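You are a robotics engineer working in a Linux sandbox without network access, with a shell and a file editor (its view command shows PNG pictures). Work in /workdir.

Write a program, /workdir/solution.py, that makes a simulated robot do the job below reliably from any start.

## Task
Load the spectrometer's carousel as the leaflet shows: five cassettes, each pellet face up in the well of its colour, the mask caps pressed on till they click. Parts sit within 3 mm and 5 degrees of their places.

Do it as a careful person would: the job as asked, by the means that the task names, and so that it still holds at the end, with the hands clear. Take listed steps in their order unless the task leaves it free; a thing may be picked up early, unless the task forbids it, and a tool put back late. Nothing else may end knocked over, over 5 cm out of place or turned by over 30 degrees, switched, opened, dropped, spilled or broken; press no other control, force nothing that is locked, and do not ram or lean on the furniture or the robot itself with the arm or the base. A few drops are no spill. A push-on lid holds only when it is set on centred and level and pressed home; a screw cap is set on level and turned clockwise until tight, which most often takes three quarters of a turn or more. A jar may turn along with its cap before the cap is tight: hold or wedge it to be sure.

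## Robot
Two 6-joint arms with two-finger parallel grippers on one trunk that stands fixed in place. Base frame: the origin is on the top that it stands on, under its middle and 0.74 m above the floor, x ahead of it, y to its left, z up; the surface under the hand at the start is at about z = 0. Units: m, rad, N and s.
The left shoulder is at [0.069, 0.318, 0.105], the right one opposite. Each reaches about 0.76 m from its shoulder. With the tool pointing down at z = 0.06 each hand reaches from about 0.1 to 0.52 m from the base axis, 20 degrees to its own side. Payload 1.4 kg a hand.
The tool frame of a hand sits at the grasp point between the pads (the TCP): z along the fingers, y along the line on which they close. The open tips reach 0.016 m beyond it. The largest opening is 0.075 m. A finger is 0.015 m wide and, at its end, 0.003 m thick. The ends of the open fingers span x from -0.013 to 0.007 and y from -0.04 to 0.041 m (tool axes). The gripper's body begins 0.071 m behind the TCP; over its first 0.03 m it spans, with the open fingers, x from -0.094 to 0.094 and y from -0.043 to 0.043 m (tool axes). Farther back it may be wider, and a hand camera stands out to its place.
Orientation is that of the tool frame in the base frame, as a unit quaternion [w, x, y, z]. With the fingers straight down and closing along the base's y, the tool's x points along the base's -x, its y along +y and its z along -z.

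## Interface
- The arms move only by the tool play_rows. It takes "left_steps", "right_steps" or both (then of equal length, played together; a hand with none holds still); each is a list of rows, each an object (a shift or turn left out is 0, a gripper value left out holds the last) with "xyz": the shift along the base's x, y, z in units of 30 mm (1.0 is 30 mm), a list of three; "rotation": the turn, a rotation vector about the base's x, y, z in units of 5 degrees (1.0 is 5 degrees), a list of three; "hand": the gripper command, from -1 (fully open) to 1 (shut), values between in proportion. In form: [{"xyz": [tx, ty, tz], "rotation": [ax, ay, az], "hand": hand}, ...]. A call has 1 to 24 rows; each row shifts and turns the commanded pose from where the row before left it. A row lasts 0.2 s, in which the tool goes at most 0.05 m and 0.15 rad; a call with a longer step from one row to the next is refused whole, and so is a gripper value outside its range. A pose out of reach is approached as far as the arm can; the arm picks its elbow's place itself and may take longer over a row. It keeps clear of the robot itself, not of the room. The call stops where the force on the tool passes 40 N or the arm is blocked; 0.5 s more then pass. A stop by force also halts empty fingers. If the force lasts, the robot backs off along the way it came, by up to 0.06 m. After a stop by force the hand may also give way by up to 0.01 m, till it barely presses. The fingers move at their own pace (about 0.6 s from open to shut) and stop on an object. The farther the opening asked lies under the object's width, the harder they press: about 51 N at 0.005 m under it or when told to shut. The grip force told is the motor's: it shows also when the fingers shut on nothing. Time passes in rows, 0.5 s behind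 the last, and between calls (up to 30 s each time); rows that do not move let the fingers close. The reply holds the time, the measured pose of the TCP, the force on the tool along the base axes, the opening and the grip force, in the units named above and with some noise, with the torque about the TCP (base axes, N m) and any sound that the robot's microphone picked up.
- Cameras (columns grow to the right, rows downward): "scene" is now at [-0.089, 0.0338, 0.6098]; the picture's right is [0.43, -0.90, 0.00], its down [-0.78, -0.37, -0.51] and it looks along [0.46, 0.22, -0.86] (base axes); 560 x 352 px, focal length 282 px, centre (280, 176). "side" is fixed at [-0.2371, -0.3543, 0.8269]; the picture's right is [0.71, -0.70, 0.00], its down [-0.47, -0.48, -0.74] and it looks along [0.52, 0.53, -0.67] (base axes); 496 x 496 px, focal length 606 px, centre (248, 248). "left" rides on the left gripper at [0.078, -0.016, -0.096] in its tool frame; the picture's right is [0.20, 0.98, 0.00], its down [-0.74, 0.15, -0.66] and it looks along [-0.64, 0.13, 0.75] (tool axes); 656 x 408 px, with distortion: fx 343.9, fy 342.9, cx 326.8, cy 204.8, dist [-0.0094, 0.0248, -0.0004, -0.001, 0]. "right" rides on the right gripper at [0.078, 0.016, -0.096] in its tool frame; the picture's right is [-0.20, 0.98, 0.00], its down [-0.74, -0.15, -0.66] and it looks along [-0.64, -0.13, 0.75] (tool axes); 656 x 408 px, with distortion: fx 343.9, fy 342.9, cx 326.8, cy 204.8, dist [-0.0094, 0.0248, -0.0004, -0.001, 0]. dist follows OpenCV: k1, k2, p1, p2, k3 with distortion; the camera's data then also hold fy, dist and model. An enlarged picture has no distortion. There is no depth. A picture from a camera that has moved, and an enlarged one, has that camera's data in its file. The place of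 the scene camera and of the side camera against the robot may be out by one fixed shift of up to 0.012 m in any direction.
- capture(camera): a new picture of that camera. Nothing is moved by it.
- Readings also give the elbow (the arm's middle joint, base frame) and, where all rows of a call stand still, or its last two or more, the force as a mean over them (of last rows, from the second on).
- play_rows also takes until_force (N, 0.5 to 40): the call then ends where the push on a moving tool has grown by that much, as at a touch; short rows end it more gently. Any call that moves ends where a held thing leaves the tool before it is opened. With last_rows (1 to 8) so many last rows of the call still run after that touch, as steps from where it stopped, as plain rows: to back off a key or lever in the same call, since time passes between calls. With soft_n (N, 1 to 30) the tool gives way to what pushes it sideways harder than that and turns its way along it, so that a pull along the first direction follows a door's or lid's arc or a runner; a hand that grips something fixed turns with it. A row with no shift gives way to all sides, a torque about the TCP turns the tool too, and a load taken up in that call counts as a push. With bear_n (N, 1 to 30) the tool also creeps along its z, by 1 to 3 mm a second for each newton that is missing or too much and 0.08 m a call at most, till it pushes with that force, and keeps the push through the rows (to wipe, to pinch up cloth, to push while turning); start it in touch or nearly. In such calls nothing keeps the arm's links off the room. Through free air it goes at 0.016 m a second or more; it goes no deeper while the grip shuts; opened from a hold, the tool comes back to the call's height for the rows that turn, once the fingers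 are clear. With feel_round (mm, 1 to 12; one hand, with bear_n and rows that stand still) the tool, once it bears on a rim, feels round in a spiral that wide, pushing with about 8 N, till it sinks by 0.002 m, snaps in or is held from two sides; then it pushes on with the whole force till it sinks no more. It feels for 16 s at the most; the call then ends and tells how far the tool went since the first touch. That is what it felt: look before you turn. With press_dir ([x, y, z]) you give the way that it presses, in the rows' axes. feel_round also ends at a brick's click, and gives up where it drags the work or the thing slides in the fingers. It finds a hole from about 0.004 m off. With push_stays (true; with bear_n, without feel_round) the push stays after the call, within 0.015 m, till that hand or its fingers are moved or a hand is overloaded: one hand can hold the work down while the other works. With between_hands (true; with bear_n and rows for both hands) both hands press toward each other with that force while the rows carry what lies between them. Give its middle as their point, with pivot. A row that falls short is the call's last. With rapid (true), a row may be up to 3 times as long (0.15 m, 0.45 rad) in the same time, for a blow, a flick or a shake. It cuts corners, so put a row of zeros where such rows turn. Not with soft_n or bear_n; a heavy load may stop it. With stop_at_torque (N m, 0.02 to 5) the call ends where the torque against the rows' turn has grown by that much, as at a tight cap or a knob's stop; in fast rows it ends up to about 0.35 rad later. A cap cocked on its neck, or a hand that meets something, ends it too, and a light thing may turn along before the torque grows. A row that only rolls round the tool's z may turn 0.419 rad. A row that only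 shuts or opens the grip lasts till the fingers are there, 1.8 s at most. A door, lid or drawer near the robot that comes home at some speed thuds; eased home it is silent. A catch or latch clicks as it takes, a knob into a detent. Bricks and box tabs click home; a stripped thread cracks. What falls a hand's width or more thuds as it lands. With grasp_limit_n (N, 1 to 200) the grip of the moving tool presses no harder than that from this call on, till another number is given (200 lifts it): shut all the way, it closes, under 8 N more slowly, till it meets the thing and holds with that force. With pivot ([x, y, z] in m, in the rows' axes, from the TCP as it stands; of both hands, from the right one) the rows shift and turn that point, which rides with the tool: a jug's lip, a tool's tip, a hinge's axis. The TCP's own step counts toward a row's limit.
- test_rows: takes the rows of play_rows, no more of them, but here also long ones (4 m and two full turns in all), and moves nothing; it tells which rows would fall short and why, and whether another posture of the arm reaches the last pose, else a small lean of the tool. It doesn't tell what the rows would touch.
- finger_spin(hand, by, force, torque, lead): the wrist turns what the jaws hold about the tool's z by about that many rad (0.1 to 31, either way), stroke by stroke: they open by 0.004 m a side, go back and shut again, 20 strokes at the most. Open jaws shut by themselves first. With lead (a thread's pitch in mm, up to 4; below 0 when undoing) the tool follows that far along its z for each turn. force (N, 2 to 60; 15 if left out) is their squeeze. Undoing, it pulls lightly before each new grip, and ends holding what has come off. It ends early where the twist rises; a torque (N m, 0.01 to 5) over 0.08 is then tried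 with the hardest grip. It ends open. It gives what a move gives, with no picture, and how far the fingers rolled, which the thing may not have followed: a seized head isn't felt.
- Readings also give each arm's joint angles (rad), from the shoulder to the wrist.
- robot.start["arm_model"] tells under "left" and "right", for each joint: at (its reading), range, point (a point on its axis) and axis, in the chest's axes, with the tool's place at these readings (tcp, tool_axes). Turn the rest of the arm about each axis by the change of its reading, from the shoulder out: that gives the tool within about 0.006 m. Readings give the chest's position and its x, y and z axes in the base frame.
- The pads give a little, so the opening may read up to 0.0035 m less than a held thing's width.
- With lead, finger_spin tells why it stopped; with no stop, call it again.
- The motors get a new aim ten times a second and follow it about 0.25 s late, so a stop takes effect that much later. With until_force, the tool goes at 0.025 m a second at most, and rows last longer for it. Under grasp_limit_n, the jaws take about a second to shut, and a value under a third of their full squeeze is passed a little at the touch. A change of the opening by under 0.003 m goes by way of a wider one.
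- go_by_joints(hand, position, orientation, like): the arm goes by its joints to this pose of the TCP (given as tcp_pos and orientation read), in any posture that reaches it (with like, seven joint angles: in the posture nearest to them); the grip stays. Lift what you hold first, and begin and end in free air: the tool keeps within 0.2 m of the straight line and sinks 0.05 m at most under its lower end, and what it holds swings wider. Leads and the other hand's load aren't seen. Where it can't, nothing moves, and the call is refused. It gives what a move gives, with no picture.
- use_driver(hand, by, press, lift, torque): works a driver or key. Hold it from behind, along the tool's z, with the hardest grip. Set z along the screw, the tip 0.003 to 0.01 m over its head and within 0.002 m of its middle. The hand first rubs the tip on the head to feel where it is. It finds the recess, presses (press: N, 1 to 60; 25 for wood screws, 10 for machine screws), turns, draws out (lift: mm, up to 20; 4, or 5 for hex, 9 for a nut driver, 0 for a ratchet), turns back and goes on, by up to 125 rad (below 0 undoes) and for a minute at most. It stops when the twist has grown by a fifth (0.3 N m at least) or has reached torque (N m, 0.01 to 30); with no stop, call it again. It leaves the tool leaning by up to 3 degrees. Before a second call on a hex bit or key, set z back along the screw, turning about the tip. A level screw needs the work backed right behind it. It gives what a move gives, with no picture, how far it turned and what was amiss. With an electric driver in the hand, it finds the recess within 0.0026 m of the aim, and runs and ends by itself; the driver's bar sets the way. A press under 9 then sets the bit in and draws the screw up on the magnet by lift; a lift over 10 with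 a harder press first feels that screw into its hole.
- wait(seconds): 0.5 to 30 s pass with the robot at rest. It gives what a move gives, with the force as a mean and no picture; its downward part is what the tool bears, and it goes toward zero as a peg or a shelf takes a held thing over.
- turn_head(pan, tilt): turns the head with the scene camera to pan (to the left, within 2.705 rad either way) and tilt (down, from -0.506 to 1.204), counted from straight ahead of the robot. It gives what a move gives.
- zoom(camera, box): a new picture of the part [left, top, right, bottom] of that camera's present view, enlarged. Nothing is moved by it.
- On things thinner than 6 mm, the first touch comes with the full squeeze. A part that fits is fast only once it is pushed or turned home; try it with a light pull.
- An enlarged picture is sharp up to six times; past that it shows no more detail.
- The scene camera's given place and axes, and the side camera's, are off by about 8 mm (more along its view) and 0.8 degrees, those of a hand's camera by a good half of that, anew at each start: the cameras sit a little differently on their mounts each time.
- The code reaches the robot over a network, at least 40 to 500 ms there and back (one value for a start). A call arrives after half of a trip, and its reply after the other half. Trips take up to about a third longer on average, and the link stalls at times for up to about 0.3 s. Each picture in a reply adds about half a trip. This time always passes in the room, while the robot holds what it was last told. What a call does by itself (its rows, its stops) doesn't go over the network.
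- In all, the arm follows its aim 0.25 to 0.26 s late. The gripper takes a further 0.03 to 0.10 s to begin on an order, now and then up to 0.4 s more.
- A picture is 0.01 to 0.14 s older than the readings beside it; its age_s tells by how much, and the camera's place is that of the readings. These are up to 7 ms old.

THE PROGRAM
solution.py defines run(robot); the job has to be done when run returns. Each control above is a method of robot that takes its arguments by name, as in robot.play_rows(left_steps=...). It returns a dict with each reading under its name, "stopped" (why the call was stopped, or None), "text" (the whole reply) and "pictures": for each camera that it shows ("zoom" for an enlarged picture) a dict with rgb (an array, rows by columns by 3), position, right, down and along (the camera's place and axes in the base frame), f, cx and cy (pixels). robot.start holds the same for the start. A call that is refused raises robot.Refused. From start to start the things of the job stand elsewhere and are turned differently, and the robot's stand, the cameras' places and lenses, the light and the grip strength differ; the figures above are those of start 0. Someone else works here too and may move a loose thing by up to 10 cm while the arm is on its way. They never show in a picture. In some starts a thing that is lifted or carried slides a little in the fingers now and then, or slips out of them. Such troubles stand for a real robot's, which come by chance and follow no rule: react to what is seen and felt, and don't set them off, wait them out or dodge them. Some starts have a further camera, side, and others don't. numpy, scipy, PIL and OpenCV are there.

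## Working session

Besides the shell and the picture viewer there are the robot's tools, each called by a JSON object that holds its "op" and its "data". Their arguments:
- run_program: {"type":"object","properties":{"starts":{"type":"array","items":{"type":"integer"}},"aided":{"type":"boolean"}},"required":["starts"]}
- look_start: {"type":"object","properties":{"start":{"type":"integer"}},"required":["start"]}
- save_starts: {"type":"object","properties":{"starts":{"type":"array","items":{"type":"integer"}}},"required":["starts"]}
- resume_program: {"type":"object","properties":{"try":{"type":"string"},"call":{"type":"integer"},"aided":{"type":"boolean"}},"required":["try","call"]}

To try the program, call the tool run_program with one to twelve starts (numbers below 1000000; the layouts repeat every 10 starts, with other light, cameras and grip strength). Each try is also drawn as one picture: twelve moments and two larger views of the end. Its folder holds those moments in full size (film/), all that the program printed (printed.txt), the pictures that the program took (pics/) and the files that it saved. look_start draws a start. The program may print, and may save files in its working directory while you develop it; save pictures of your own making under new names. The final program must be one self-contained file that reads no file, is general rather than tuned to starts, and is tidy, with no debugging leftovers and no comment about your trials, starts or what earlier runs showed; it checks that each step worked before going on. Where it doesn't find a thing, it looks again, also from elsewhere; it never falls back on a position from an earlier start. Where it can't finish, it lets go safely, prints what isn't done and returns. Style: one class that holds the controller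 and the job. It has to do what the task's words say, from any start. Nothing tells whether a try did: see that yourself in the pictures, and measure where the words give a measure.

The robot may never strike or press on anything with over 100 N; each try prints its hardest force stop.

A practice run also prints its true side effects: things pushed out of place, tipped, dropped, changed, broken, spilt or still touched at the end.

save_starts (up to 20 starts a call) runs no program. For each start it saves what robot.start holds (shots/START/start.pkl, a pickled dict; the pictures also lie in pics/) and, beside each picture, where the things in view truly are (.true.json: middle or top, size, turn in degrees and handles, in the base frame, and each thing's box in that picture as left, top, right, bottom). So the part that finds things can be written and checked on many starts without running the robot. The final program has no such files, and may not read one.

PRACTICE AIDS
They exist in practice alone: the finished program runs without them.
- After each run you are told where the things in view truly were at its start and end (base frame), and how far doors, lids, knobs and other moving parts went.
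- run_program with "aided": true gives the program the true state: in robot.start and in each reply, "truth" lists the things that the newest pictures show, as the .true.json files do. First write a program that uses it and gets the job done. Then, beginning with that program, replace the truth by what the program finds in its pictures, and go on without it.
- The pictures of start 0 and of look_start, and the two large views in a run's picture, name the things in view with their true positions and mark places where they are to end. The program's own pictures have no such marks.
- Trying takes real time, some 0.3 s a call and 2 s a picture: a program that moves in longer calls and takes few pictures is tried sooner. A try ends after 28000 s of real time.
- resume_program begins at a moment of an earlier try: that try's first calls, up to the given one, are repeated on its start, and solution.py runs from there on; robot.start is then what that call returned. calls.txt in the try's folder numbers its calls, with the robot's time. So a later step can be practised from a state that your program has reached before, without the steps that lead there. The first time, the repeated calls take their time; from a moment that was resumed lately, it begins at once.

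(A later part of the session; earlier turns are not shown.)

```bash
cd /workdir/dev; cat src/d_map.py; cat rec.sh f.sh; cat tv.py ld.py
```

```text
    # ---------------------------------------------------------------- the map and its filter

    def foot(self, thing):
        return np.r_[self.state[thing.slot], thing.height]

    def top(self, thing):
        return self.foot(thing) + KINDS[thing.kind].height * thing.axis

    def ground(self, thing):
        """The point under a thing's middle on what it rests on."""
        x, y, _, low, _ = self.cylinder(thing)
        return np.array([x, y, low])

    @staticmethod
    def foot_over(kind, ground, axis):
        """Where a thing's foot is when it rests over a point with its axis so."""
        form = KINDS[kind]
        return ground + half_height(form, axis[2]) * UP - form.height / 2 * axis

    def set_down(self, thing, foot, spread, axis=UP):
        """Enters a thing in the map at a place that is known within a spread."""
        if thing.slot is None:
            thing.slot = slice(len(self.state), len(self.state) + 2)
            self.state, self.spread = np.pad(self.state, (0, 2)), np.pad(self.spread, (0, 2))
        self.state[thing.slot], thing.height, thing.axis = foot[:2], foot[2], axis
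        self.spread[thing.slot], self.spread[:, thing.slot] = 0, 0
        self.spread[thing.slot, thing.slot] = np.eye(2) * spread ** 2
        self.forget(thing)
        self.things.append(thing)

    def forget(self, thing):
        if thing in self.things:
            self.things.remove(thing)

    def loose(self, kind):
        return [thing for thing in self.things if thing.kind == kind and thing.well is None]

    def sensitivity(self, view, point, slot):
        """How a point's seeming place moves with the filter's state; with no slot it rides with the tool."""
        arm = point - view.eye
        rows = np.zeros((3, len(self.state)))
        block = rows[:, BLOCK[view.camera]]
        block[:] = np.cross(arm, view.turns).T - view.shifts.T
        if slot is None:
            block[:, :MOUNT_SHIFT.start] = block[:, MOUNT_TURN.stop:] = 0
        else:
            rows[:2, slot] = np.eye(2)
        return rows

    def correct(self, view, expected, seen, spread, slot=None, trial=False):
        """Takes in where a point was seen, unless that is too far off; tells how far, in deviations."""
        rows = self.sensitivity(view, expected, slot)
        cross = self.spread @ rows.T
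        weights = np.linalg.inv(1.005 * rows @ cross + spread)
        surprise = np.sqrt((seen - expected) @ weights @ (seen - expected))
        if surprise < GATE and not trial:
            self.state += cross @ weights @ (seen - expected)
            self.spread -= cross @ weights @ cross.T
            self.spread = (self.spread + self.spread.T) / 2
            self.place_view(view)
        return surprise

    def begin_view(self, view):
        """Renews the errors that change from pose to pose and works out what each does to the camera."""
        block = BLOCK[view.camera]
        drift = np.arange(72)[block][DRIFT if view.camera in SIDE else TILT]
        fresh = ARM_SPREAD[DRIFT] if view.camera in SIDE else SCENE_SPREAD[TILT]
        kept = 0.0
        if view.camera in SIDE and self.last_view[view.camera]:
            kept = 0.95 * np.exp(-norm(view.joints - self.last_view[view.camera].joints) / 0.5)
        self.state[drift] *= kept
        self.spread[drift] *= kept
        self.spread[:, drift] *= kept
        self.spread[drift, drift] += (1 - kept ** 2) * fresh ** 2
        self.last_view[view.camera] = view
        self.place_view(view)
        nudged = [self.camera_pose(view, self.state[block] + nudge) for nudge in 1e-6 * np.eye(block.stop - block.start)]
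        view.shifts = np.array([eye - view.eye for eye, _ in nudged]) / 1e-6
        view.turns = Rotation.from_matrix([axes @ view.axes.T for _, axes in nudged]).as_rotvec() / 1e-6

    def cylinder(self, thing, pose=None):
        """An upright cylinder (x, y, radius, foot, top) round a thing, where the map has it or at a pose."""
        form, (foot, axis) = KINDS[thing.kind], pose or (self.foot(thing), thing.axis)
        middle, half = foot + form.height / 2 * axis, half_height(form, axis[2])
        return (*middle[:2], np.hypot(form.radius, form.height / 2 * norm(axis[:2])), middle[2] - half, middle[2] + half)

    def trunk(self):
        """Cylinders round the robot's pole and the columns of its arms."""
        found = [(0, 0, 0.052, 0, 0.045), (0, 0, 0.044, 0.04, 0.075)]
        found += [(0.01 - 0.3 * z, 0, 0.027, z - 0.015, z + 0.015) for z in np.arange(0.06, 0.55, 0.03)]
        return found + [(*self.base(arm)[:2], 0.045, 0, 0.135) for arm in SIDE]

    def keep_out(self):
        """Cylinders round the space that the robot's own guard keeps the arms out of."""
        return self.trunk() + [(*(self.base(arm)[:2] + (0, aside)), radius, 0, top) for arm in SIDE
                               for aside in (-0.07, -0.035, 0.035, 0.07) for radius, top in ((0.045, 0.05), (0.03, 0.07))]

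    def fixtures(self):
        """Cylinders round the robot's fixed parts and the carousel."""
        found = self.trunk()
        for arm in SIDE:
            x, y, _ = self.base(arm)
            found += [(x + dx, y + dy, 0.014, 0, 0.006) for dx in (-0.024, 0, 0.024) for dy in np.linspace(-0.088, 0.088, 10)]
        wells = self.loose("well")
        if len(wells) == 5:
            centre = self.carousel()
            found += [(*centre[:2], DISC_RADIUS, 0, 0.022), (*centre[:2], 0.02, 0, 0.032)]
            red = unit(next(self.foot(well) for well in wells if well.colour == "red") - centre)
            for corner in turn(2, np.pi / 4 + np.arange(4) * np.pi / 2) @ red:
                found += [(*(centre + far * corner)[:2], (0.136 - far) * 0.72, 0, 0.012) for far in (0.1, 0.116, 0.127)]
        return found

    def obstacles(self, spared=()):
        return self.fixtures() + [self.cylinder(thing) for thing in self.things if thing not in spared]

    def around(self, part, spared=()):
        """The obstacles near a part, without those that it stands in or on."""
        foot, form = self.ground(part), KINDS[part.kind]
        return [(x, y, radius, low, top) for x, y, radius, low, top in self.obstacles([part, *spared])
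                if np.hypot(x - foot[0], y - foot[1]) > 0.012 or top > foot[2] + form.hold + 0.004]

    def carousel(self):
        return np.mean([self.foot(well) for well in self.loose("well")], 0)

    def arm_cylinders(self, arm):
        centres, radii = self.body(arm, self.joints(arm))
        return [(x, y, radius, z - radius, z + radius) for (x, y, z), radius in zip(centres, radii) if radius > 0.015] + \
               [(x, y, 0.03, z - 0.02, z + 0.02) for x, y, z in centres[radii == 0][::6]]

    def screens(self, view):
        """Cylinders that may hide things from a camera, apart from the things themselves."""
        found = [cylinder for cylinder in self.fixtures() if cylinder[4] > 0.015]
        for arm in SIDE:
            if arm != view.camera:
                found += self.arm_cylinders(arm)
            if self.held[arm]:
                pose = self.held_pose(arm, view.joints if arm == view.camera else None)
                found.append(np.add(self.cylinder(self.held[arm].part, pose), (0, 0, 0.002, -0.001, 0.001)))
        return found

    def held_pose(self, arm, joints=None):
        place, axes = self.pose(arm, joints)
        return place + axes @ self.held[arm].foot, axes @ self.held[arm].axis

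    def match(self, view, thing):
        """Looks for a thing where it is expected. Returns its fit, if any, and how much of it should show."""
        form, foot, top = KINDS[thing.kind], self.foot(thing), self.top(thing)
        depth = self.project(view, top)[1]
        if not 0.04 < depth < view.focal[0] * form.radius / 6.5:
            return None, 0
        points, _, _, shown = self.outline(view, thing.kind, foot, thing.axis)
        screens = view.screens + [self.cylinder(other) for other in self.things if other is not thing]
        if shown.mean() < 0.25 or (share := np.mean(shown & ~self.shadowed(view, points, screens))) < 0.25:
            return None, 0
        rows = self.sensitivity(view, top, thing.slot)
        unsure = 3 * np.sqrt(np.linalg.eigvalsh(view.axes[:, :2].T @ rows @ self.spread @ rows.T @ view.axes[:, :2])[1])
        vague = unsure * view.focal[0] / depth > 2.5 * self.step_for(view, thing.kind, foot)
        if vague and share < 0.45:
            return None, 0
        fits = [self.fit(view, thing.kind, foot, thing.axis, screens)]
        if vague:
            within = min(0.08, unsure * norm(view.eye - top) / (view.eye - top)[2])
            fits += self.search(view, thing.kind, self.ground(thing)[2], [thing.axis], foot, within, screens, most=3)
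        fits = [fit for fit in fits if fit and fit.quality > (0.42 if share > 0.6 else 0.55)
                and self.colour_of(view, fit, screens, thing.colour) == thing.colour]
        for fit in fits:
            fit.screens, top = screens, foot + form.height * resting(fit.axis)
            fit.surprise = self.correct(view, top, fit.top, fit.spread, thing.slot, trial=True)
        fits = [fit for fit in fits if fit.surprise < GATE]
        plain = unsure < form.radius and view.focal[0] * form.radius / depth > 10 and unit(view.eye - top)[2] > 0.45
        return min(fits, key=lambda fit: fit.surprise ** 2 - 20 * fit.quality, default=None), share * plain

    def observe(self, view, discover=()):
        """Corrects the map with a picture, drops what has gone and enters new things of the given kinds."""
        self.begin_view(view)
        view.screens, view.seen = self.screens(view), []
        missed = []
        for thing in sorted(self.things, key=lambda thing: (thing.colour == "plain", norm(self.foot(thing) - view.eye))):
            fit, share = self.match(view, thing) if not thing.well or thing is thing.well.stack[-1] else (None, 0)
            if fit:
                thing.score, thing.fit, thing.axis = min(thing.score + 1, 4), fit, resting(fit.axis)
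                self.correct(view, self.top(thing), fit.top, fit.spread, thing.slot)
                view.seen.append(thing)
            elif share > 0.5 and not thing.well and not thing.stack:
                missed.append((thing, share))
        for thing, share in missed:
            face = self.sample(view, view.table, self.circle(self.top(thing), KINDS[thing.kind].face, thing.axis))
            thing.score -= 4 if face.sum() > 27 and thing.kind != "well" else share > 0.85
            if thing.score <= 0 and view.seen:
                self.lose(thing)
        for kind in discover:
            self.discover(view, kind)
        self.map_table(view, bool(discover) and view.focus is None)

    def lose(self, thing):
        self.forget(thing)
        self.suspect(self.foot(thing))

    def suspect(self, place):
        """Has the table round a place searched again before the job goes on."""
        self.doubt += np.exp(-(norm((GROUND - place)[..., :2]) / 0.12) ** 2)
        self.search_until = max(self.search_until, self.searches + 3)

    def discover(self, view, kind):
        form = KINDS[kind]
        height, enough = form.seat if kind == "well" else 0.0, 0.63 if kind == "pellet" else 0.54
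        fits = self.search(view, kind, height, [UP])
        if kind in self.tumbled and view.camera in SIDE:
            fits += self.search(view, kind, height, LYING)
        fits = (self.refit(view, fit) for fit in fits if fit.quality >= 0.5 and fit.shown >= 0.6)
        for fit in sorted(filter(None, fits), key=lambda fit: -fit.quality):
            colour, axis = self.colour_of(view, fit), resting(fit.axis)
            if not colour or fit.quality < enough or (kind != "well" and self.table_around(view, fit) < 0.25):
                continue
            level = self.foot_over(kind, height * UP, axis)[2]
            top = view.eye + (fit.top - view.eye) * (view.eye[2] - level - form.height * axis[2]) / (view.eye - fit.top)[2]
            middle = top - form.height / 2 * axis
            rivals = [thing for thing in self.things if thing.kind == kind and thing.colour == colour != "plain"
                      or norm((self.ground(thing) - middle)[:2]) < 0.8 * (form.radius + KINDS[thing.kind].radius)]
            if any(thing.well or thing.stack or thing.score > 1 or thing.fit.quality > fit.quality - 0.05
                   for thing in rivals):
                continue
            thing = Record(slot=None, kind=kind, colour=colour, well=None, score=1, fit=fit, stack=[],
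                           failures=0, jammed=False)
            fit.screens = ()
            self.set_down(thing, top - form.height * axis, 0.1, axis)
            if self.correct(view, self.top(thing), fit.top, fit.spread, thing.slot) >= GATE:
                rivals = [thing]
            view.seen.append(thing)
            for rival in rivals:
                self.forget(rival)

    def map_table(self, view, searched):
        """Notes where the picture shows bare table, and lowers the doubt wherever it was searched."""
        pixels, depth = self.project(view, GROUND)
        cells = np.nonzero((depth > 0.05) & (depth < view.focal[0] / 450) & self.open_at(view, pixels, 8))
        table = cv2.morphologyEx(np.uint8(view.table), cv2.MORPH_OPEN, np.ones((9, 9), np.uint8))
        bare = self.sample(view, table, GROUND[cells]) > 0
        hidden = self.shadowed(view, GROUND[cells], view.screens + [self.cylinder(thing) for thing in self.things])
        self.votes[cells] = np.clip(self.votes[cells] + np.where(bare, 1, -0.6 * ~hidden), -2, 3)
        self.bare[cells] = self.votes[cells] > 0
        if searched:
            self.doubt[cells] *= np.where(bare, 0.02, np.where(hidden, 0.9, 0.2))
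        unknown = cv2.morphologyEx(np.uint8(~self.bare & ~self.taken() & ~self.near_base()), cv2.MORPH_OPEN,
                                   cv2.getStructuringElement(cv2.MORPH_ELLIPSE, (9, 9)))
        inside, outside = (cv2.distanceTransform(mask, cv2.DIST_L2, 5) for mask in (unknown, 1 - unknown))
        self.inland = CELL * (inside - outside)

    def taken(self):
        """The cells that known things stand on."""
        mask = np.zeros(self.bare.shape, np.uint8)
        for x, y, radius, foot, _ in self.obstacles():
            if foot < 0.03:
                cv2.circle(mask, [int(at) for at in self.cell(np.array([x, y]))[::-1]], int(radius / CELL), 1, -1)
        return mask > 0

    def near_base(self):
        return np.minimum(*(self.polar(arm, GROUND)[1] for arm in SIDE)) < 0.23

    @staticmethod
    def cell(points):
        at = np.clip(np.rint((points[..., :2] - GROUND[0, 0, :2]) / CELL), 0, np.array(GROUND.shape[:2]) - 1)
        return tuple(np.moveaxis(at.astype(int), -1, 0))

    def find_fingertips(self, views):
        """Ties the hand's camera to its fingertips, which stay dark in every picture."""
        view, dark = views[-1], np.max([view.tone[..., 2] for view in views], 0) < -0.75
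        place, axes = self.pose(view.camera, view.joints)
        for side in (-1, 1):
            tip = place + axes @ (FINGERTIP * (1, side, 1))
            pixel, depth = self.project(view, tip)
            left, top = np.int32(pixel) - 40
            count, labels, boxes, _ = cv2.connectedComponentsWithStats(np.uint8(dark[top:top + 90, left:left + 80]))
            fingers = [k for k in range(1, count) if boxes[k, 1] > 0 and boxes[k, 1] + boxes[k, 3] == 90]
            if fingers:
                rows, columns = np.nonzero(labels == max(fingers, key=lambda k: boxes[k, 4]))
                end = rows < rows.min() + 4
                found = np.array([left + columns[end].mean(), top + rows[end].mean() - 1.5])
                ray = view.axes @ np.r_[(found - view.centre) / view.focal, 1]
                self.correct(view, tip, view.eye + depth * ray, np.eye(3) * 0.0004 ** 2 + np.outer(ray, ray))

    def picture(self, camera, box=None):
        reply = self.robot.zoom(camera=camera, box=box) if box else self.robot.capture(camera=camera)
        return self.view_of(camera, reply["pictures"]["zoom" if box else camera])

    def look(self, camera, discover=(), box=None, focus=None):
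        """Takes a picture into the map; with a focus, new things are sought only round that point."""
        view = self.picture(camera, box)
        view.focus = focus
        self.observe(view, discover)
        return view
#!/bin/sh
# rec.sh run: mishaps of each start, runs of equal ones merged
cd /workdir/runs; for d in $1_*; do echo "== $d $(grep -c DRAG $d/trace.txt) drags $(grep -c '] ASIDE' $d/trace.txt) asides $(grep -c EXPLORE $d/trace.txt) explores $(tail -1 $d/trace.txt | cut -c1-70)"; grep -E 'RECOVER|!!|Error' $d/trace.txt | sed 's/RECOVER RuntimeError: //' | awk '{k=$0; sub(/^\[[^]]*\] */,"",k); k=substr(k,1,'${2:-130}'); if(k!=p){if(p!="")print "  " f, p, (n>1?"x" n:""); p=k; n=0; f=$1 $2} n++} END{if(p!="")print "  " f,p,(n>1?"x" n:"")}' | head -${3:-9}; done
#!/bin/sh
# f.sh run_start first last [width]: trace lines of these calls
awk -v a=$2 -v b=$3 '{n=substr($1,2)+0; if(n>=a&&n<=b)print}' /workdir/runs/$1/trace.txt | grep -v -E "lookouts|look (left|right) seen [0-9]+ new \[\] lost \[\]" | cut -c1-${4:-150}
"""tv.py run view... [-k kind] [-d]: replays views (numbered from 1 as in trace.txt)"""
from ld import *
a=sys.argv[1:]; kinds=a[a.index('-k')+1].split(',') if '-k' in a else []
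start,E=logs(a[0]); ims=[]
for i in [int(x) for x in a[1:] if x.isdigit()]:
    L,v=restore(start,E[i-1]); things=list(L.things); L.observe(v,L.missing() or ORDER if '-d' in a else ()); F=[Record(kind=x.kind,foot=L.foot(x),top=L.top(x),axis=x.axis,quality=x.fit.quality) for x in v.seen]
    for x in things:
        if x.kind in kinds and x not in v.seen:
            pts,_,_,sh=L.outline(v,x.kind,L.foot(x),x.axis); scr=v.screens+[L.cylinder(o) for o in things if o is not x]; share=np.mean(sh&~L.shadowed(v,pts,scr))
            if sh.mean()>.1:
                f=L.fit(v,x.kind,L.foot(x),x.axis,scr); print(i,x.kind,x.colour,L.foot(x)*1e3,'shown %.2f share %.2f'%(sh.mean(),share),f and ('q %.2f'%f.quality,L.colour_of(v,f,scr,x.colour),(f.top-L.top(x))*1e3,'s %.1f'%L.correct(v,L.top(x),f.top,f.spread,x.slot,True)))
    if v.camera in SIDE and L.held[v.camera]:
        f=L.fit(v,L.held[v.camera].part.kind,*L.held_pose(v.camera),lean=.06); F+=[f] if f else []
    im=draw(L,v,F); cv2.putText(im,str(i),(5,20),0,.7,(0,255,255),2); ims.append(im)
cv2.imwrite('/tmp/a.png',grid(ims,min(3,len(ims))))
import pickle,glob,json,time,sys,os
sys.path.insert(0,'/workdir/dev')
exec(compile(''.join(open(f).read() for f in sorted(glob.glob('/workdir/dev/src/*.py'))),'/workdir/solution.py','exec'))
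from plot import grid
np.set_printoptions(precision=1,suppress=True,linewidth=200)
def load(name):
    D=pickle.load(open(glob.glob('/workdir/runs/%s/log.pkl'%name)[0],'rb'))
    for e in D['log']: e['pic']['rgb']=cv2.imdecode(e['pic'].pop('png'),1)
    return D
def draw(L,view,fits,k=1,lab=None):
    im=cv2.resize(view.rgb[:,:,::-1].copy(),None,fx=k,fy=k)
    im[cv2.resize(cv2.morphologyEx(view.covered,cv2.MORPH_GRADIENT,np.ones((2,2))),None,fx=k,fy=k)>0]=(0,255,0)
    for f in fits:
        _,px,_,sh=L.outline(view,f.kind,f.foot,f.axis); col={'well':(255,255,0),'body':(255,255,255),'support':(0,255,0),'pellet':(255,0,255),'cap':(0,0,255)}[f.kind]
        for p in px[sh]: cv2.circle(im,tuple(np.int32((p+.5)*k)),0 if k<2 else 1,col,-1)
        cv2.putText(im,'%s%d'%(f.kind[0],f.quality*100) if lab is None else lab(f),tuple(np.int32(L.project(view,f.top)[0]*k)),0,.45,col,1)
    return im
import zlib
def logs(name):
    f=open(glob.glob('/workdir/runs/%s/log.pkl'%name)[0],'rb'); start=pickle.load(f); E=[]
    while True:
        try: E.append(pickle.load(f))
        except EOFError: return start,E
def restore(start,e):
    L=CarouselLoader(Record(start=start)); d=pickle.loads(zlib.decompress(e if isinstance(e,bytes) else e['state']))
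    for k in('doubt','inland','votes'): d[k]=np.float64(d[k])
    L.__dict__.update(d)
    if isinstance(e,bytes): return L
    pic=dict(e['pic']); pic['rgb']=cv2.imdecode(pic.pop('png'),1); return L,L.view_of(e['cam'],pic)
```

{"op": "run_program", "data": {"starts": [16], "aided": true}}

```text
start 16: the program ran to its end; ended at 1167 s after 660 calls; force stops 0; side effects: none; picture: runs/022_start16/film.png
truly, at the start (base frame, m): cassette body middle [0.273, 0.176, 0.016], turned -175.0 degrees; pellet support middle [0.442, 0.566, 0.02], turned -66.0 degrees; red ore pellet middle [0.074, 0.163, 0.006], turned 74.0 degrees; cassette body middle [0.28, 0.402, 0.016], turned 62.0 degrees; pellet support middle [0.575, 0.374, 0.02], turned 90.0 degrees; white ore pellet middle [0.242, -0.14, 0.006], turned -152.0 degrees; cassette body middle [0.442, 0.401, 0.016], turned -156.0 degrees; pellet support middle [0.674, 0.576, 0.02], turned 82.0 degrees; orange ore pellet middle [0.434, 0.145, 0.006], turned -119.0 degrees; cassette body middle [0.634, 0.678, 0.016], turned -78.0 degrees; pellet support middle [0.675, 0.379, 0.02], turned -158.0 degrees; black ore pellet middle [0.117, 0.352, 0.006], turned 141.0 degrees; cassette body middle [0.499, 0.228, 0.016], turned -15.0 degrees; pellet support middle [0.629, 0.491, 0.02], turned 38.0 degrees; green ore pellet middle [0.166, 0.136, 0.006], turned -70.0 degrees; mask cap middle [-0.035, -0.105, 0.015], turned 86.0 degrees
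truly, at the end (base frame, m): cassette body middle [0.396, 0.335, 0.038], turned 151.0 degrees; pellet support middle [0.434, 0.261, 0.046], turned -106.0 degrees; red ore pellet middle [0.074, 0.163, 0.006], turned 74.0 degrees; cassette body middle [0.433, 0.262, 0.038], turned 68.0 degrees; pellet support middle [0.396, 0.335, 0.046], turned 88.0 degrees; white ore pellet middle [0.242, -0.14, 0.006], turned -152.0 degrees; cassette body middle [0.375, 0.203, 0.038], turned 151.0 degrees; pellet support middle [0.314, 0.322, 0.046], turned 52.0 degrees; orange ore pellet middle [0.434, 0.145, 0.006], turned -119.0 degrees; cassette body middle [0.301, 0.241, 0.038], turned -119.0 degrees; pellet support middle [0.374, 0.203, 0.046], turned 148.0 degrees; black ore pellet middle [0.119, 0.351, 0.006], turned 141.0 degrees; cassette body middle [0.314, 0.322, 0.038], turned 20.0 degrees; pellet support middle [0.301, 0.241, 0.046], turned 1.0 degrees; green ore pellet middle [0.166, 0.136, 0.006], turned -70.0 degrees; mask cap middle [-0.035, -0.105, 0.015], turned 86.0 degrees
Not done: the green well lacks its pellet, cap.
Not done: the black well lacks its pellet, cap.
Not done: the orange well lacks its pellet, cap.
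Not done: the white well lacks its pellet, cap.
Not done: the red well lacks its pellet, cap.
[660 v72] END stacks [2, 2, 2, 2, 2] real 1709 sim 1167
```

```bash
cd /workdir/dev; ./rec.sh 022 200 30; grep -n -E "PICK|DRAG" ../runs/022_start16/trace.txt | cut -c1-150 | tail -50
```

```text
== 022_start16 18 drags 25 asides 3 explores [660 v72] END stacks [2, 2, 2, 2, 2] real 1709 sim 1167
  [281v49] the hand doesn't come to rest at a support 
  [388v64] a support isn't where it was 
  [444v70] left hand would fall short: row 12, 13, 14 (row 12: the arm would meet the robot's body; short by 0.021 m and 0.0 rad; no clear posture reaches the last pose from here; it does with the  
  [451v70] left hand would fall short: row 14 (row 14: the arm would meet the robot's body; short by 0.023 m and 0.0 rad; no clear posture reaches the last pose from here; it does with the tool tur 
  [458v70] left hand would fall short: row 10, 11, 12 (row 10: the arm would meet the robot's body; short by 0.021 m and 0.0 rad; no clear posture reaches the last pose from here; it does with the  
  [465v70] left hand would fall short: row 18 (row 18: the arm would meet the robot's body; short by 0.02 m and 0.0 rad; no clear posture reaches the last pose from here; it does with the tool turn 
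  [472v70] left hand would fall short: row 13 (row 13: the arm would meet the robot's body; short by 0.022 m and 0.0 rad; no clear posture reaches the last pose from here; it does with the tool tur 
  [479v70] left hand would fall short: row 15, 16, 17 (row 15: the arm would meet the robot's body; short by 0.02 m and 0.0 rad; no clear posture reaches the last pose from here; it does with the t 
  [485v70] left hand would fall short: row 17 (row 17: the arm would meet the robot's body; short by 0.02 m and 0.0 rad; no clear posture reaches the last pose from here; it does with the tool turn 
  [491v70] left hand would fall short: row 11, 12, 13 (row 11: the arm would meet the robot's body; short by 0.021 m and 0.0 rad; no clear posture reaches the last pose from here) 
  [497v70] left hand would fall short: row 20 (row 20: the arm would meet the robot's body; short by 0.051 m and 0.0 rad; no clear posture reaches the last pose from here) 
  [503v70] left hand would fall short: row 15, 16, 17 (row 15: the arm would meet the robot's body; short by 0.007 m and 0.0 rad; no clear posture reaches the last pose from here) 
  [509v70] left hand would fall short: row 24 (row 24: the arm would meet the robot's body; short by 0.027 m and 0.227 rad; no clear posture reaches the last pose from here) 
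  [515v70] left hand would fall short: row 13 (row 13: the arm would meet the robot's body; short by 0.049 m and 0.401 rad; no clear posture reaches the last pose from here) 
  [521v70] left hand would fall short: row 20 (row 20: the arm would meet the robot's body; short by 0.033 m and 0.401 rad; no clear posture reaches the last pose from here) 
  [527v70] left hand would fall short: row 22 (row 22: the arm would meet the robot's body; short by 0.064 m and 0.541 rad; no clear posture reaches the last pose from here) 
  [533v70] left hand would fall short: row 14 (row 14: the arm would meet the robot's body; short by 0.06 m and 0.663 rad; no clear posture reaches the last pose from here) 
  [539v70] left hand would fall short: row 20 (row 20: the arm would meet the robot's body; short by 0.034 m and 0.401 rad; no clear posture reaches the last pose from here) 
  [545v70] left hand would fall short: row 12 (row 12: the arm would meet the robot's body; short by 0.044 m and 0.506 rad; another posture of the arm reaches the last pose) 
  [551v70] left hand would fall short: row 13, 14, 15 (row 13: the arm would meet the robot's body; short by 0.019 m and 0.0 rad; no clear posture reaches the last pose from here) 
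  [557v70] left hand would fall short: row 24 (row 24: the arm would meet the robot's body; short by 0.039 m and 0.401 rad; no clear posture reaches the last pose from here) 
  [563v70] left hand would fall short: row 12, 13, 14 (row 12: the arm would meet the robot's body; short by 0.017 m and 0.0 rad; no clear posture reaches the last pose from here) 
  [569v70] left hand would fall short: row 18 (row 18: the arm would meet the robot's body; short by 0.056 m and 0.593 rad; no clear posture reaches the last pose from here) 
  [575v70] left hand would fall short: row 23, 24 (row 23: the arm would meet the robot's body; short by 0.009 m and 0.0 rad; no clear posture reaches the last pose from here) 
  [581v70] left hand would fall short: row 21 (row 21: the arm would meet the robot's body; short by 0.023 m and 0.279 rad; no clear posture reaches the last pose from here) 
  [594v71] left hand would fall short: row 24 (row 24: the arm would meet the robot's body; short by 0.044 m and 0.0 rad; no clear posture reaches the last pose from here; it does with the tool tur 
  [600v71] left hand would fall short: row 24 (row 24: the arm would meet the robot's body; short by 0.016 m and 0.0 rad; no clear posture reaches the last pose from here; it does with the tool tur 
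  [606v71] left hand would fall short: row 23, 24 (row 23: the arm would meet the robot's body; short by 0.009 m and 0.0 rad; no clear posture reaches the last pose from here; it does with the tool 
  [612v71] left hand would fall short: row 14 (row 14: the arm would meet the robot's body; short by 0.047 m and 0.0 rad; no clear posture reaches the last pose from here; it does with the tool tur 
  [618v71] left hand would fall short: row 14 (row 14: the arm would meet the robot's body; short by 0.05 m and 0.0 rad; no clear posture reaches the last pose from here; it does with the tool turn 
94:[162 v34] DRAG left body[645.5 682.4] cost 24.0 lean 1.05 open 0 q [ 39.  62.  57.   3.  10. -84.] stroke [-33.5 -21.8  -0. ] truth[634. 678.  16.]
100:[170 v35] DRAG left body[624.4 668.1] cost 24.0 lean 1.05 open 0 q [ 42.  60.  61.   4.  23. -76.] stroke [-33.6 -21.8  -0. ] truth[613. 663.  16.
106:[177 v36] PICK left body[601.8 655.5] cost 6.1 lean 0.80 open 66 q [31. 59. 48. 30. -9. -8.] ASIDE
117:[194 v39] PICK left body[399.2 490.2] cost 0.3 lean 0.30 open 66 q [ 29.  21. 101.  43.  -0.  -0.]
133:[218 v42] PICK left support[452.8 568.7] cost 0.1 lean 0.40 open 53 q [34. 34. 79. 47. -0.  0.]
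149:[244 v45] PICK left support[585.5 376.7] cost 0.2 lean 0.50 open 53 q [ 8. 42. 67. 45.  0.  0.]
165:[269 v48] PICK left support[640.3 493.8] cost 4.6 lean 0.70 open 53 q [18. 53. 53. 37.  0.  0.] ASIDE
172:[282 v49] PICK left support[686.1 381.6] cost 5.2 lean 0.90 open 53 q [  3.  50.  63.  20. -19. -16.] ASIDE
183:[304 v52] PICK left support[449.1 472. ] cost 0.0 lean 0.40 open 53 q [24. 23. 96. 41. -0.  0.]
199:[330 v55] PICK left support[685.1 578.9] cost 6.3 lean 1.00 open 53 q [24. 58. 53. 14.  0.  0.] ASIDE
210:[352 v58] PICK left support[439.8 471.7] cost 0.1 lean 0.30 open 53 q [24. 26. 90. 50. -0.  0.]
226:[379 v61] PICK left support[640.5 493.5] cost 5.0 lean 0.80 open 53 q [ 13.  53.  55.  35. -25. -26.] ASIDE
232:[388 v64] PICK left support[626.6 551.5] cost 5.2 lean 0.90 open 53 q [26. 45. 73. 13. 10.  8.] ASIDE
243:[410 v67] PICK left support[449.  472.5] cost 0.0 lean 0.40 open 53 q [24. 23. 96. 42. -0.  0.]
259:[438 v70] PICK left black pellet[126.6 355.9] cost 9.8 lean 0.10 open 45 q [ 16. -28. 151.  65.  -3.  36.] ASIDE
262:[445 v70] PICK left black pellet[126.6 355.9] cost 11.1 lean 0.40 open 45 q [  6.  -7. 145.  67. -10.  25.] ASIDE
265:[452 v70] PICK left black pellet[126.6 355.9] cost 15.2 lean 0.10 open 45 q [ 16. -28. 151.  65.  -3.  36.] ASIDE
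268:[459 v70] PICK left black pellet[126.6 355.9] cost 15.3 lean 0.60 open 38 q [ -4.   4. 142.  69. -14.  22.] ASIDE
271:[466 v70] PICK left black pellet[126.6 355.9] cost 18.5 lean 0.40 open 45 q [  6.  -7. 145.  67. -10.  25.] ASIDE
274:[473 v70] PICK left black pellet[126.6 355.9] cost 20.6 lean 0.10 open 45 q [ 16. -28. 151.  65.  -3.  36.] ASIDE
277:[479 v70] PICK left black pellet[126.6 355.9] cost 22.3 lean 0.60 open 38 q [ -4.   4. 142.  69. -14.  22.] ASIDE
280:[485 v70] PICK left black pellet[126.6 355.9] cost 24.3 lean 0.20 open 38 q [  7. -23. 150.  66.  -7.  37.] ASIDE
283:[491 v70] DRAG left black pellet[126.6 355.9] cost 23.5 lean 0.30 open 0 q [ 35. -20. 146.  69. -13. -45.] stroke [40.  -0.6 -0. ] truth[117. 352.
286:[497 v70] DRAG left black pellet[126.6 355.9] cost 23.9 lean 0.45 open 0 q [ 15. -12. 145.  77.   1.  88.] stroke [40.  -0.6 -0. ] truth[117. 352.
289:[503 v70] DRAG left black pellet[126.6 355.9] cost 24.0 lean 0.60 open 0 q [ 32.   0. 138.  76. -16. -65.] stroke [40.  -0.6 -0. ] truth[117. 352.
292:[509 v70] DRAG left black pellet[126.6 355.9] cost 24.1 lean 0.45 open 0 q [ 46.  -9. 142.  73.  12.  62.] stroke [40.  -0.6 -0. ] truth[117. 352.
295:[515 v70] DRAG left black pellet[126.6 355.9] cost 24.4 lean 0.60 open 0 q [  7.  -7. 144.  71. -24. -48.] stroke [40.  -0.6 -0. ] truth[117. 352.
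298:[521 v70] DRAG left black pellet[126.6 355.9] cost 24.8 lean 0.75 open 0 q [ -4.   4. 142.  80.  -5.  96.] stroke [40.  -0.6 -0. ] truth[117. 352.
301:[527 v70] DRAG left black pellet[126.6 355.9] cost 25.3 lean 0.60 open 0 q [ 33.   1. 138.  78.   8.  78.] stroke [40.  -0.6 -0. ] truth[117. 352.
304:[533 v70] DRAG left black pellet[126.6 355.9] cost 25.8 lean 0.75 open 0 q [ 11.   6. 139.  76. -24. -61.] stroke [40.  -0.6 -0. ] truth[117. 352.
307:[539 v70] DRAG left black pellet[126.6 355.9] cost 25.8 lean 0.75 open 0 q [ 61.   9. 135.  78.  19.  67.] stroke [40.  -0.6 -0. ] truth[117. 352.
310:[545 v70] DRAG left black pellet[126.6 355.9] cost 26.0 lean 0.30 open 0 q [ 46. -20. 146.  70.  12.  47.] stroke [37.8 13.1 -0. ] truth[117. 352.
313:[551 v70] DRAG left black pellet[126.6 355.9] cost 26.0 lean 0.60 open 0 q [ 49.   1. 138.  78. -10. -76.] stroke [40.  -0.6 -0. ] truth[117. 352.
316:[557 v70] DRAG left black pellet[126.6 355.9] cost 26.3 lean 0.30 open 0 q [ 28. -19. 146.  73.   6.  71.] stroke [40.  -0.6 -0. ] truth[117. 352.
319:[563 v70] DRAG left black pellet[126.6 355.9] cost 26.5 lean 0.75 open 0 q [ 15.   9. 137.  81.   1.  89.] stroke [40.  -0.6 -0. ] truth[117. 352.
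322:[569 v70] DRAG left black pellet[126.6 355.9] cost 26.8 lean 0.30 open 0 q [ 49. -17. 144.  71.  -9. -59.] stroke [ 30.3 -26.2  -0. ] truth[117. 3
325:[575 v70] DRAG left black pellet[126.6 355.9] cost 26.8 lean 0.90 open 0 q [ 17.  18. 133.  81. -22. -71.] stroke [37.8 13.1 -0. ] truth[117. 352.
328:[581 v70] DRAG left black pellet[126.6 355.9] cost 27.0 lean 0.90 open 0 q [ 45.  21. 129.  84.  13.  79.] stroke [ 37.4 -14.2  -0. ] truth[117. 3
334:[588 v71] PICK left black pellet[148.6 346.8] cost 5.4 lean 0.30 open 45 q [ 18. -39. 152.  70. -17. -89.]
337:[594 v71] PICK left black pellet[148.6 346.8] cost 5.6 lean 0.10 open 45 q [ 33. -35. 152.  62.  -3. -34.]
340:[600 v71] PICK left black pellet[148.6 346.8] cost 6.1 lean 0.50 open 45 q [  -2.  -33.  152.   75.  -27. -111.]
343:[606 v71] PICK left black pellet[148.6 346.8] cost 6.5 lean 0.20 open 45 q [ 25. -38. 152.  71.  11.  98.]
346:[612 v71] PICK left black pellet[148.6 346.8] cost 6.9 lean 0.10 open 45 q [ 15. -37. 152.  66.   5.  68.]
349:[618 v71] PICK left black pellet[148.6 346.8] cost 7.1 lean 0.50 open 45 q [ 38.   8. 134.  70.   4.  -8.] ASIDE
354:[623 v72] PICK left black pellet[130.5 353. ] cost 14.0 lean 0.60 open 45 q [ 36.  13. 133.  73.   0.  -0.] ASIDE
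357:[629 v72] PICK left black pellet[130.5 353. ] cost 16.6 lean 0.50 open 38 q [-18.  -8. 149.  67. -16.  33.] ASIDE
360:[635 v72] PICK left black pellet[130.5 353. ] cost 17.5 lean 0.50 open 38 q [ 47.   5. 137.  70.   4.  -8.] ASIDE
363:[641 v72] PICK left black pellet[130.5 353. ] cost 20.9 lean 0.60 open 45 q [ 36.  13. 133.  73.   0.  -0.] ASIDE
366:[647 v72] PICK left black pellet[130.5 353. ] cost 21.0 lean 0.60 open 38 q [-20.  -1. 148.  67. -18.  29.] ASIDE
369:[650 v72] PICK left black pellet[130.5 353. ] cost 21.9 lean 0.30 open 38 q [ -5. -19. 150.  67. -11.  38.] ASIDE
```

View /workdir/runs/022_start16/film.png

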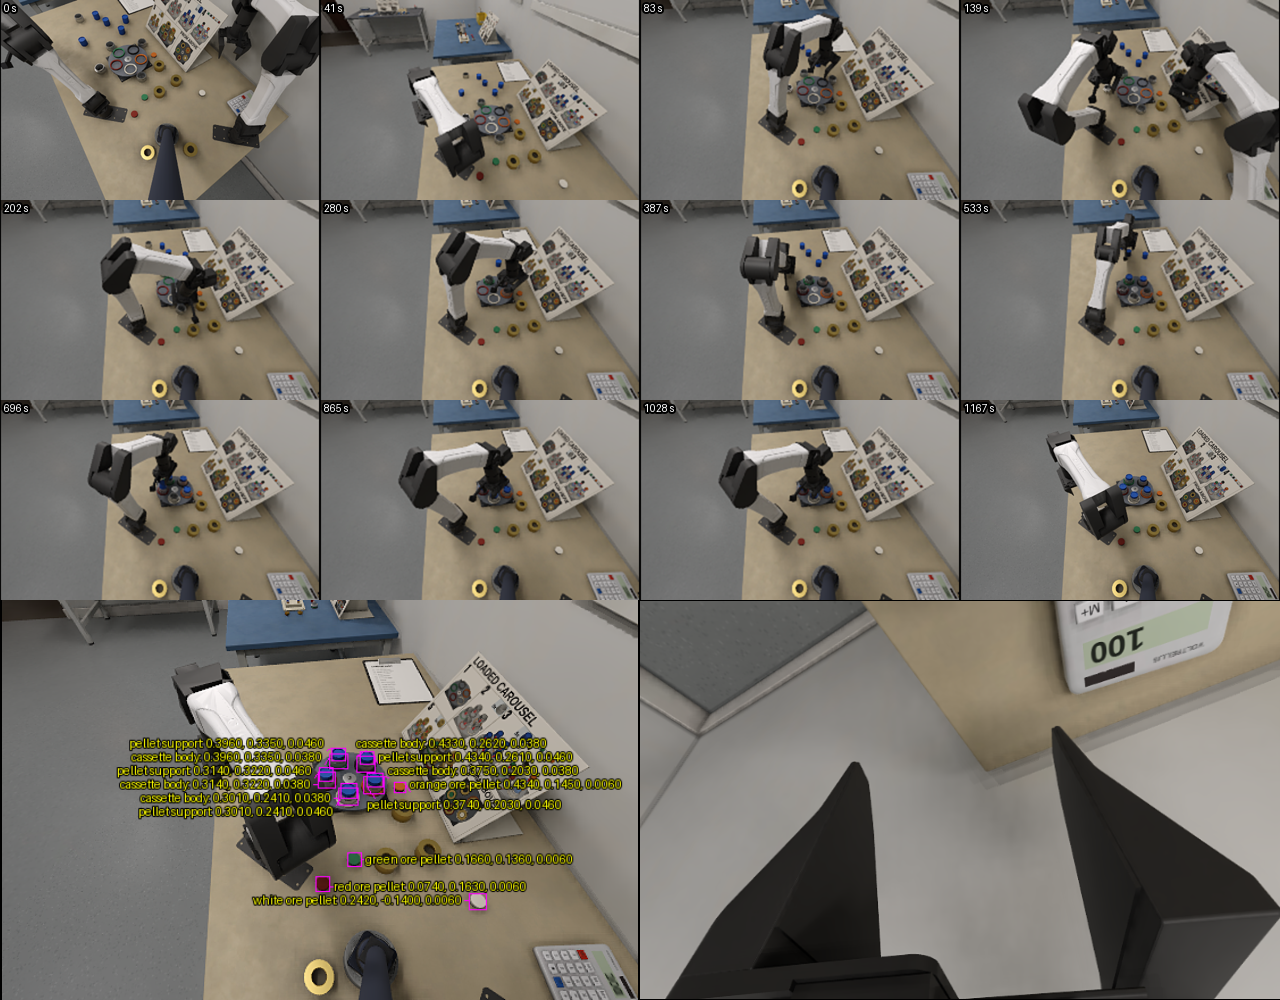

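```bash
cd /workdir/dev; ./f.sh 022_start16 575 625 260; python3 tv.py 022_start16 70 71 72 -k pellet
```

```text
[575 v70] RECOVER RuntimeError: left hand would fall short: row 23, 24 (row 23: the arm would meet the robot's body; short by 0.009 m and 0.0 rad; no clear posture reaches the last pose from here)
[575 v70] DRAG left black pellet[126.6 355.9] cost 26.8 lean 0.90 open 0 q [ 17.  18. 133.  81. -22. -71.] stroke [37.8 13.1 -0. ] truth[117. 352.   6.] tilt 0
[581 v70] RECOVER RuntimeError: left hand would fall short: row 21 (row 21: the arm would meet the robot's body; short by 0.023 m and 0.279 rad; no clear posture reaches the last pose from here)
[581 v70] DRAG left black pellet[126.6 355.9] cost 27.0 lean 0.90 open 0 q [ 45.  21. 129.  84.  13.  79.] stroke [ 37.4 -14.2  -0. ] truth[117. 352.   6.] tilt 0
[584 v71]   sight [-0.4 -0.6  0. ] q 0.81 truth[117. 352.   6.] tilt 0
[586 v71]   settle [ 2.2 -0.6 -2.8] -> [-0.5  0.7 -1.9] in 1
[588 v71]   dragged truth[119. 351.   6.] tilt 0
[588 v71] PICK left black pellet[148.6 346.8] cost 5.4 lean 0.30 open 45 q [ 18. -39. 152.  70. -17. -89.]
[594 v71] RECOVER RuntimeError: left hand would fall short: row 24 (row 24: the arm would meet the robot's body; short by 0.044 m and 0.0 rad; no clear posture reaches the last pose from here; it does with the tool tur
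[594 v71] PICK left black pellet[148.6 346.8] cost 5.6 lean 0.10 open 45 q [ 33. -35. 152.  62.  -3. -34.]
[600 v71] RECOVER RuntimeError: left hand would fall short: row 24 (row 24: the arm would meet the robot's body; short by 0.016 m and 0.0 rad; no clear posture reaches the last pose from here; it does with the tool tur
[600 v71] PICK left black pellet[148.6 346.8] cost 6.1 lean 0.50 open 45 q [  -2.  -33.  152.   75.  -27. -111.]
[606 v71] RECOVER RuntimeError: left hand would fall short: row 23, 24 (row 23: the arm would meet the robot's body; short by 0.009 m and 0.0 rad; no clear posture reaches the last pose from here; it does with the tool
[606 v71] PICK left black pellet[148.6 346.8] cost 6.5 lean 0.20 open 45 q [ 25. -38. 152.  71.  11.  98.]
[612 v71] RECOVER RuntimeError: left hand would fall short: row 14 (row 14: the arm would meet the robot's body; short by 0.047 m and 0.0 rad; no clear posture reaches the last pose from here; it does with the tool tur
[612 v71] PICK left black pellet[148.6 346.8] cost 6.9 lean 0.10 open 45 q [ 15. -37. 152.  66.   5.  68.]
[618 v71] RECOVER RuntimeError: left hand would fall short: row 14 (row 14: the arm would meet the robot's body; short by 0.05 m and 0.0 rad; no clear posture reaches the last pose from here; it does with the tool turn
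[618 v71] PICK left black pellet[148.6 346.8] cost 7.1 lean 0.50 open 45 q [ 38.   8. 134.  70.   4.  -8.] ASIDE
[622 v72]   sight [-18.1   6.2   0. ] q 0.62 truth[119. 351.   6.] tilt 0
[622 v72] RECOVER RuntimeError: a pellet needs another grasp
[623 v72] PICK left black pellet[130.5 353. ] cost 14.0 lean 0.60 open 45 q [ 36.  13. 133.  73.   0.  -0.] ASIDE
71 pellet green [176.4 138.    0. ] shown 1.00 share 0.75 ('q 0.13', 'black', array([1.1, 0.5, 0.1]), 's 0.9')
71 pellet white [ 254.3 -137.2    0. ] shown 1.00 share 0.68 ('q 0.06', None, array([-0.7,  0.2, -1.5]), 's 0.5')
71 pellet red [ 84.7 164.5  -0. ] shown 0.72 share 0.00 None
```

View /tmp/a.png

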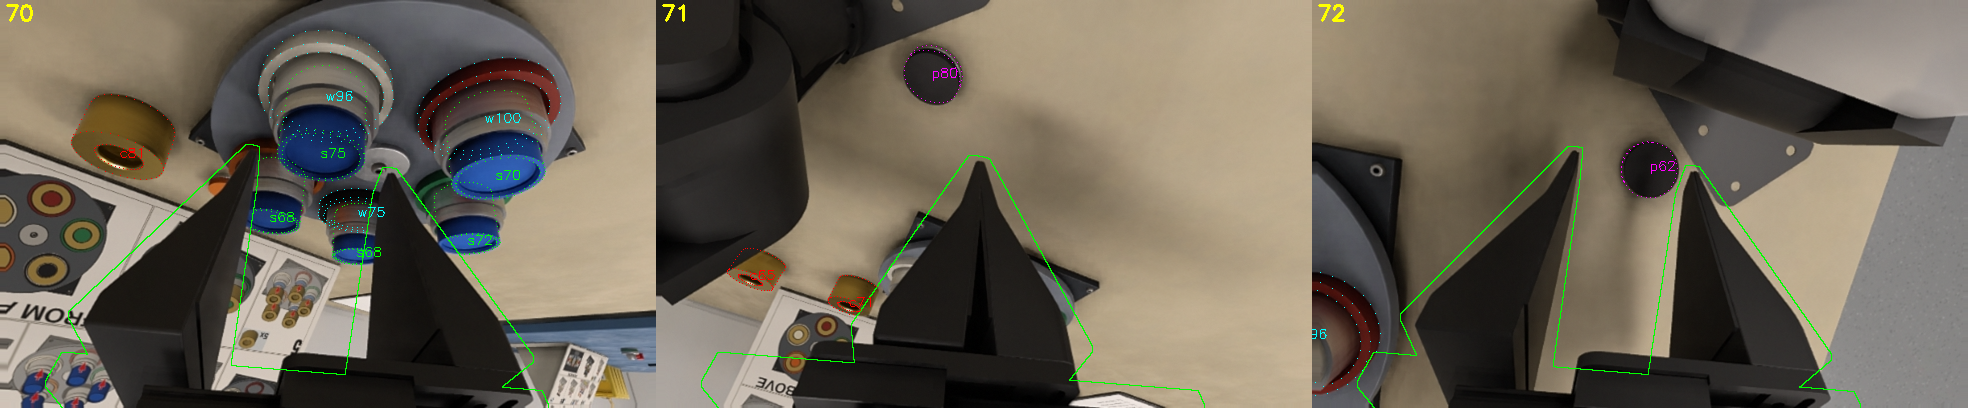

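```bash
cd /workdir; ls runs | tr '\n' ' '; ls dev; ls runs/01[5-9]* runs/020* | head -60
```

```text
002_start0 003_start0 004_start0 005_start0 006_start0 007_start0 008_start0 009_start0 010_start0 011_start11 012_start10 012_start11 012_start12 012_start13 012_start14 012_start15 012_start16 012_start17 012_start18 012_start19 013_start10 014_start10 014_start11 014_start12 014_start13 014_start14 014_start15 014_start16 014_start17 014_start18 014_start19 015_start13 016_start18 017_start18 018_start18 019_start10 019_start14 019_start16 020_start16 021_start10 021_start11 021_start12 021_start13 021_start14 021_start15 021_start16 021_start17 021_start18 021_start19 022_start16 ba.py
ba1.py
ba2.py
ba3.py
base0.py
base1.py
build.sh
calls.py
e1.py
e2.py
e3.py
e4.py
e5.py
e6.py
ed1.py
ed2.py
ed3.py
f.sh
f1.py
f2.py
hs.py
kin.py
km.py
lay.py
ld.py
o1.py
o2.py
o3.py
o4.py
o5.py
o6.py
plot.py
rec.sh
sh.py
src
src_v1
sub.py
t_collect.py
t_dbg.py
t_e1.py
t_e2.py
t_e3.py
tc.py
tf.py
tm.py
to.py
tp.py
tq.py
tq2.py
tv.py
runs/015_start13:
calls.txt
film
film.png
pics
printed.txt
solution.py

runs/016_start18:
calls.txt
film
film.png
pics
printed.txt
solution.py

runs/017_start18:
calls.txt
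film
film.png
pics
printed.txt
solution.py

runs/018_start18:
R.pkl
calls.txt
film
film.png
pics
printed.txt
solution.py

runs/019_start10:
R.pkl
calls.txt
film
film.png
pics
printed.txt
solution.py

runs/019_start14:
R.pkl
calls.txt
film
film.png
pics
printed.txt
solution.py

runs/019_start16:
R.pkl
calls.txt
film
film.png
pics
printed.txt
solution.py
```

```bash
cd /workdir/dev; wc -l o*.py; cat o5.py | head -40; echo ------; cat o6.py | head -50; head -c 1500 ../runs/020_start16/printed.txt; grep -h "short by" ../runs/022_start16/printed.txt | head -2
```

```text
    9 o1.py
   28 o2.py
   41 o3.py
   38 o4.py
   45 o5.py
   12 o6.py
  173 total
from ld import *
import re,collections
from scipy.optimize import minimize,least_squares
start=pickle.load(open('../shots/10/start.pkl','rb')); L=CarouselLoader(Record(start=start))
X=[]
for k,f in enumerate(sorted(glob.glob('../runs/019_*/R.pkl'))):
    d=pickle.load(open(f,'rb'))
    for z,p,t in d['R']:
        m=re.search(r'fall short: row ([\d, ]+) \(row \d+: the arm would meet the (\w+)',t)
        if not m: X+= [(k,z,1,*q) for q in p[[19,23]]]; continue
        r=int(m[1].split(',')[0])-1
        if r<8: continue
        X.append((k,z,1,*p[r-1]))
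        if m[2]=='robot': X.append((k,z,-1,*p[r]))
X=np.array(X); K=X[:,0].astype(int); Y=X[:,2]; Q=X[:,3:]; print(len(X),(Y<0).sum())
P,A=forward(Q); P=P+FOOT['left']
def seg(c,a,b):
    d=b-a; t=np.clip(((c-a)*d).sum(-1)/(d*d).sum(-1),0,1); return norm(c-a-t[...,None]*d)
# my own balls, with margins per group, against boxes and a capsule
C,R=L.body('left',Q); hp=len(R)-15
sel=np.r_[[0,1,2,3,44,45,46,47,56,57],58+np.array([0,1,2,3,44,45,46,47,56,57]),np.arange(116,len(R)-2)]
grp=np.where(sel<116,np.where(sel%58<4,0,1),np.where(sel<125,2,np.where(sel<128,3,np.where(sel<131,4,np.where(sel==131,5,np.where(sel<138,6,np.where(sel<140,7,8)))))))
C=C[:,sel]; R=R[sel]; hand=sel<132
def box(c,mid,half):
    d=abs(c-mid)-half; return norm(np.maximum(d,0))+np.minimum(d.max(-1),0)
x0=np.array([0]*9+[.01,0,-.155,.55,.027, 0,.02,.05, .036,.1,.067,0, .03,.03,.03,0.,0,0,0,0,0,0],float)
def gap(x,parts=False):
    r=R+x[:9][grp]; f=x[9:]
    sh=np.array([[0,0,0],[f[17],f[18],0],[f[19],f[20],0]])[K][:,None]
    ca=(C[:,hand]-P[:,:1]); u=unit(P[:,1]-P[:,0]); sd=turn(2,Q[:,0])[:,:,1]; fw=np.cross(sd,u); loc=np.stack([(ca*a[:,None]).sum(-1) for a in(fw,sd,u)],-1)
    g=[seg(C-sh,np.array([f[0],0,f[1]]),np.array([f[2],0,f[3]]))-r-f[4],norm(C-sh-[f[5],0,f[6]])-r-f[7],
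       np.minimum(*[box(C[:,hand],FOOT[a]+[f[11],0,0],f[8:11]) for a in SIDE])-r[hand], box(loc,np.array([f[15],0,.13]),np.array([f[12],f[13],.13+f[14]]))-r[hand]]
    if parts: return g
    return np.concatenate(g,1).min(1)
def res(x):
    g=gap(x)*Y; u=np.logaddexp(0,-g/.002); return np.r_[np.sqrt(np.log1p(u)*2+1e-9),(x-x0)/.03]
r=least_squares(res,x0,x_scale=.01,max_nfev=40); x=r.x; g=gap(x)
print('err',np.mean(g*Y<0),np.mean(g*Y<-.003),np.mean(g*Y<-.01)); print(x[:9]*1e3); print(x[9:]*1e3)
G=gap(x,True); w=np.argmin([a.min(1) for a in G],0)
for j in range(4):
------
import pickle,numpy as np,re,glob
R=pickle.load(open(sorted(glob.glob('../runs/*/R.pkl'))[-1],'rb'))
for name in('base','pole'):
  for arm in('left','right'):
    print(name,arm); S=[r for r in R if r[:2]==(name,arm)]
    for lean in sorted({round(r[3],1) for r in S}):
        out=''
        for r in S:
            if round(r[3],1)==lean:
                m=re.search(r'fall short: row ([\d, ]+) \(row \d+: the arm would meet the (\w+)',r[6]); ok='+' if not m else ('~' if '24' not in m[1] else '-')+('o' if m[2]=='other' else '')
                out+=' %d:%d%s'%(np.degrees(r[2]).round(),r[4]*1e3,ok)
        print('  ',lean,out)
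[array([0.117, 0.352, 0.   ])] 201
95
```

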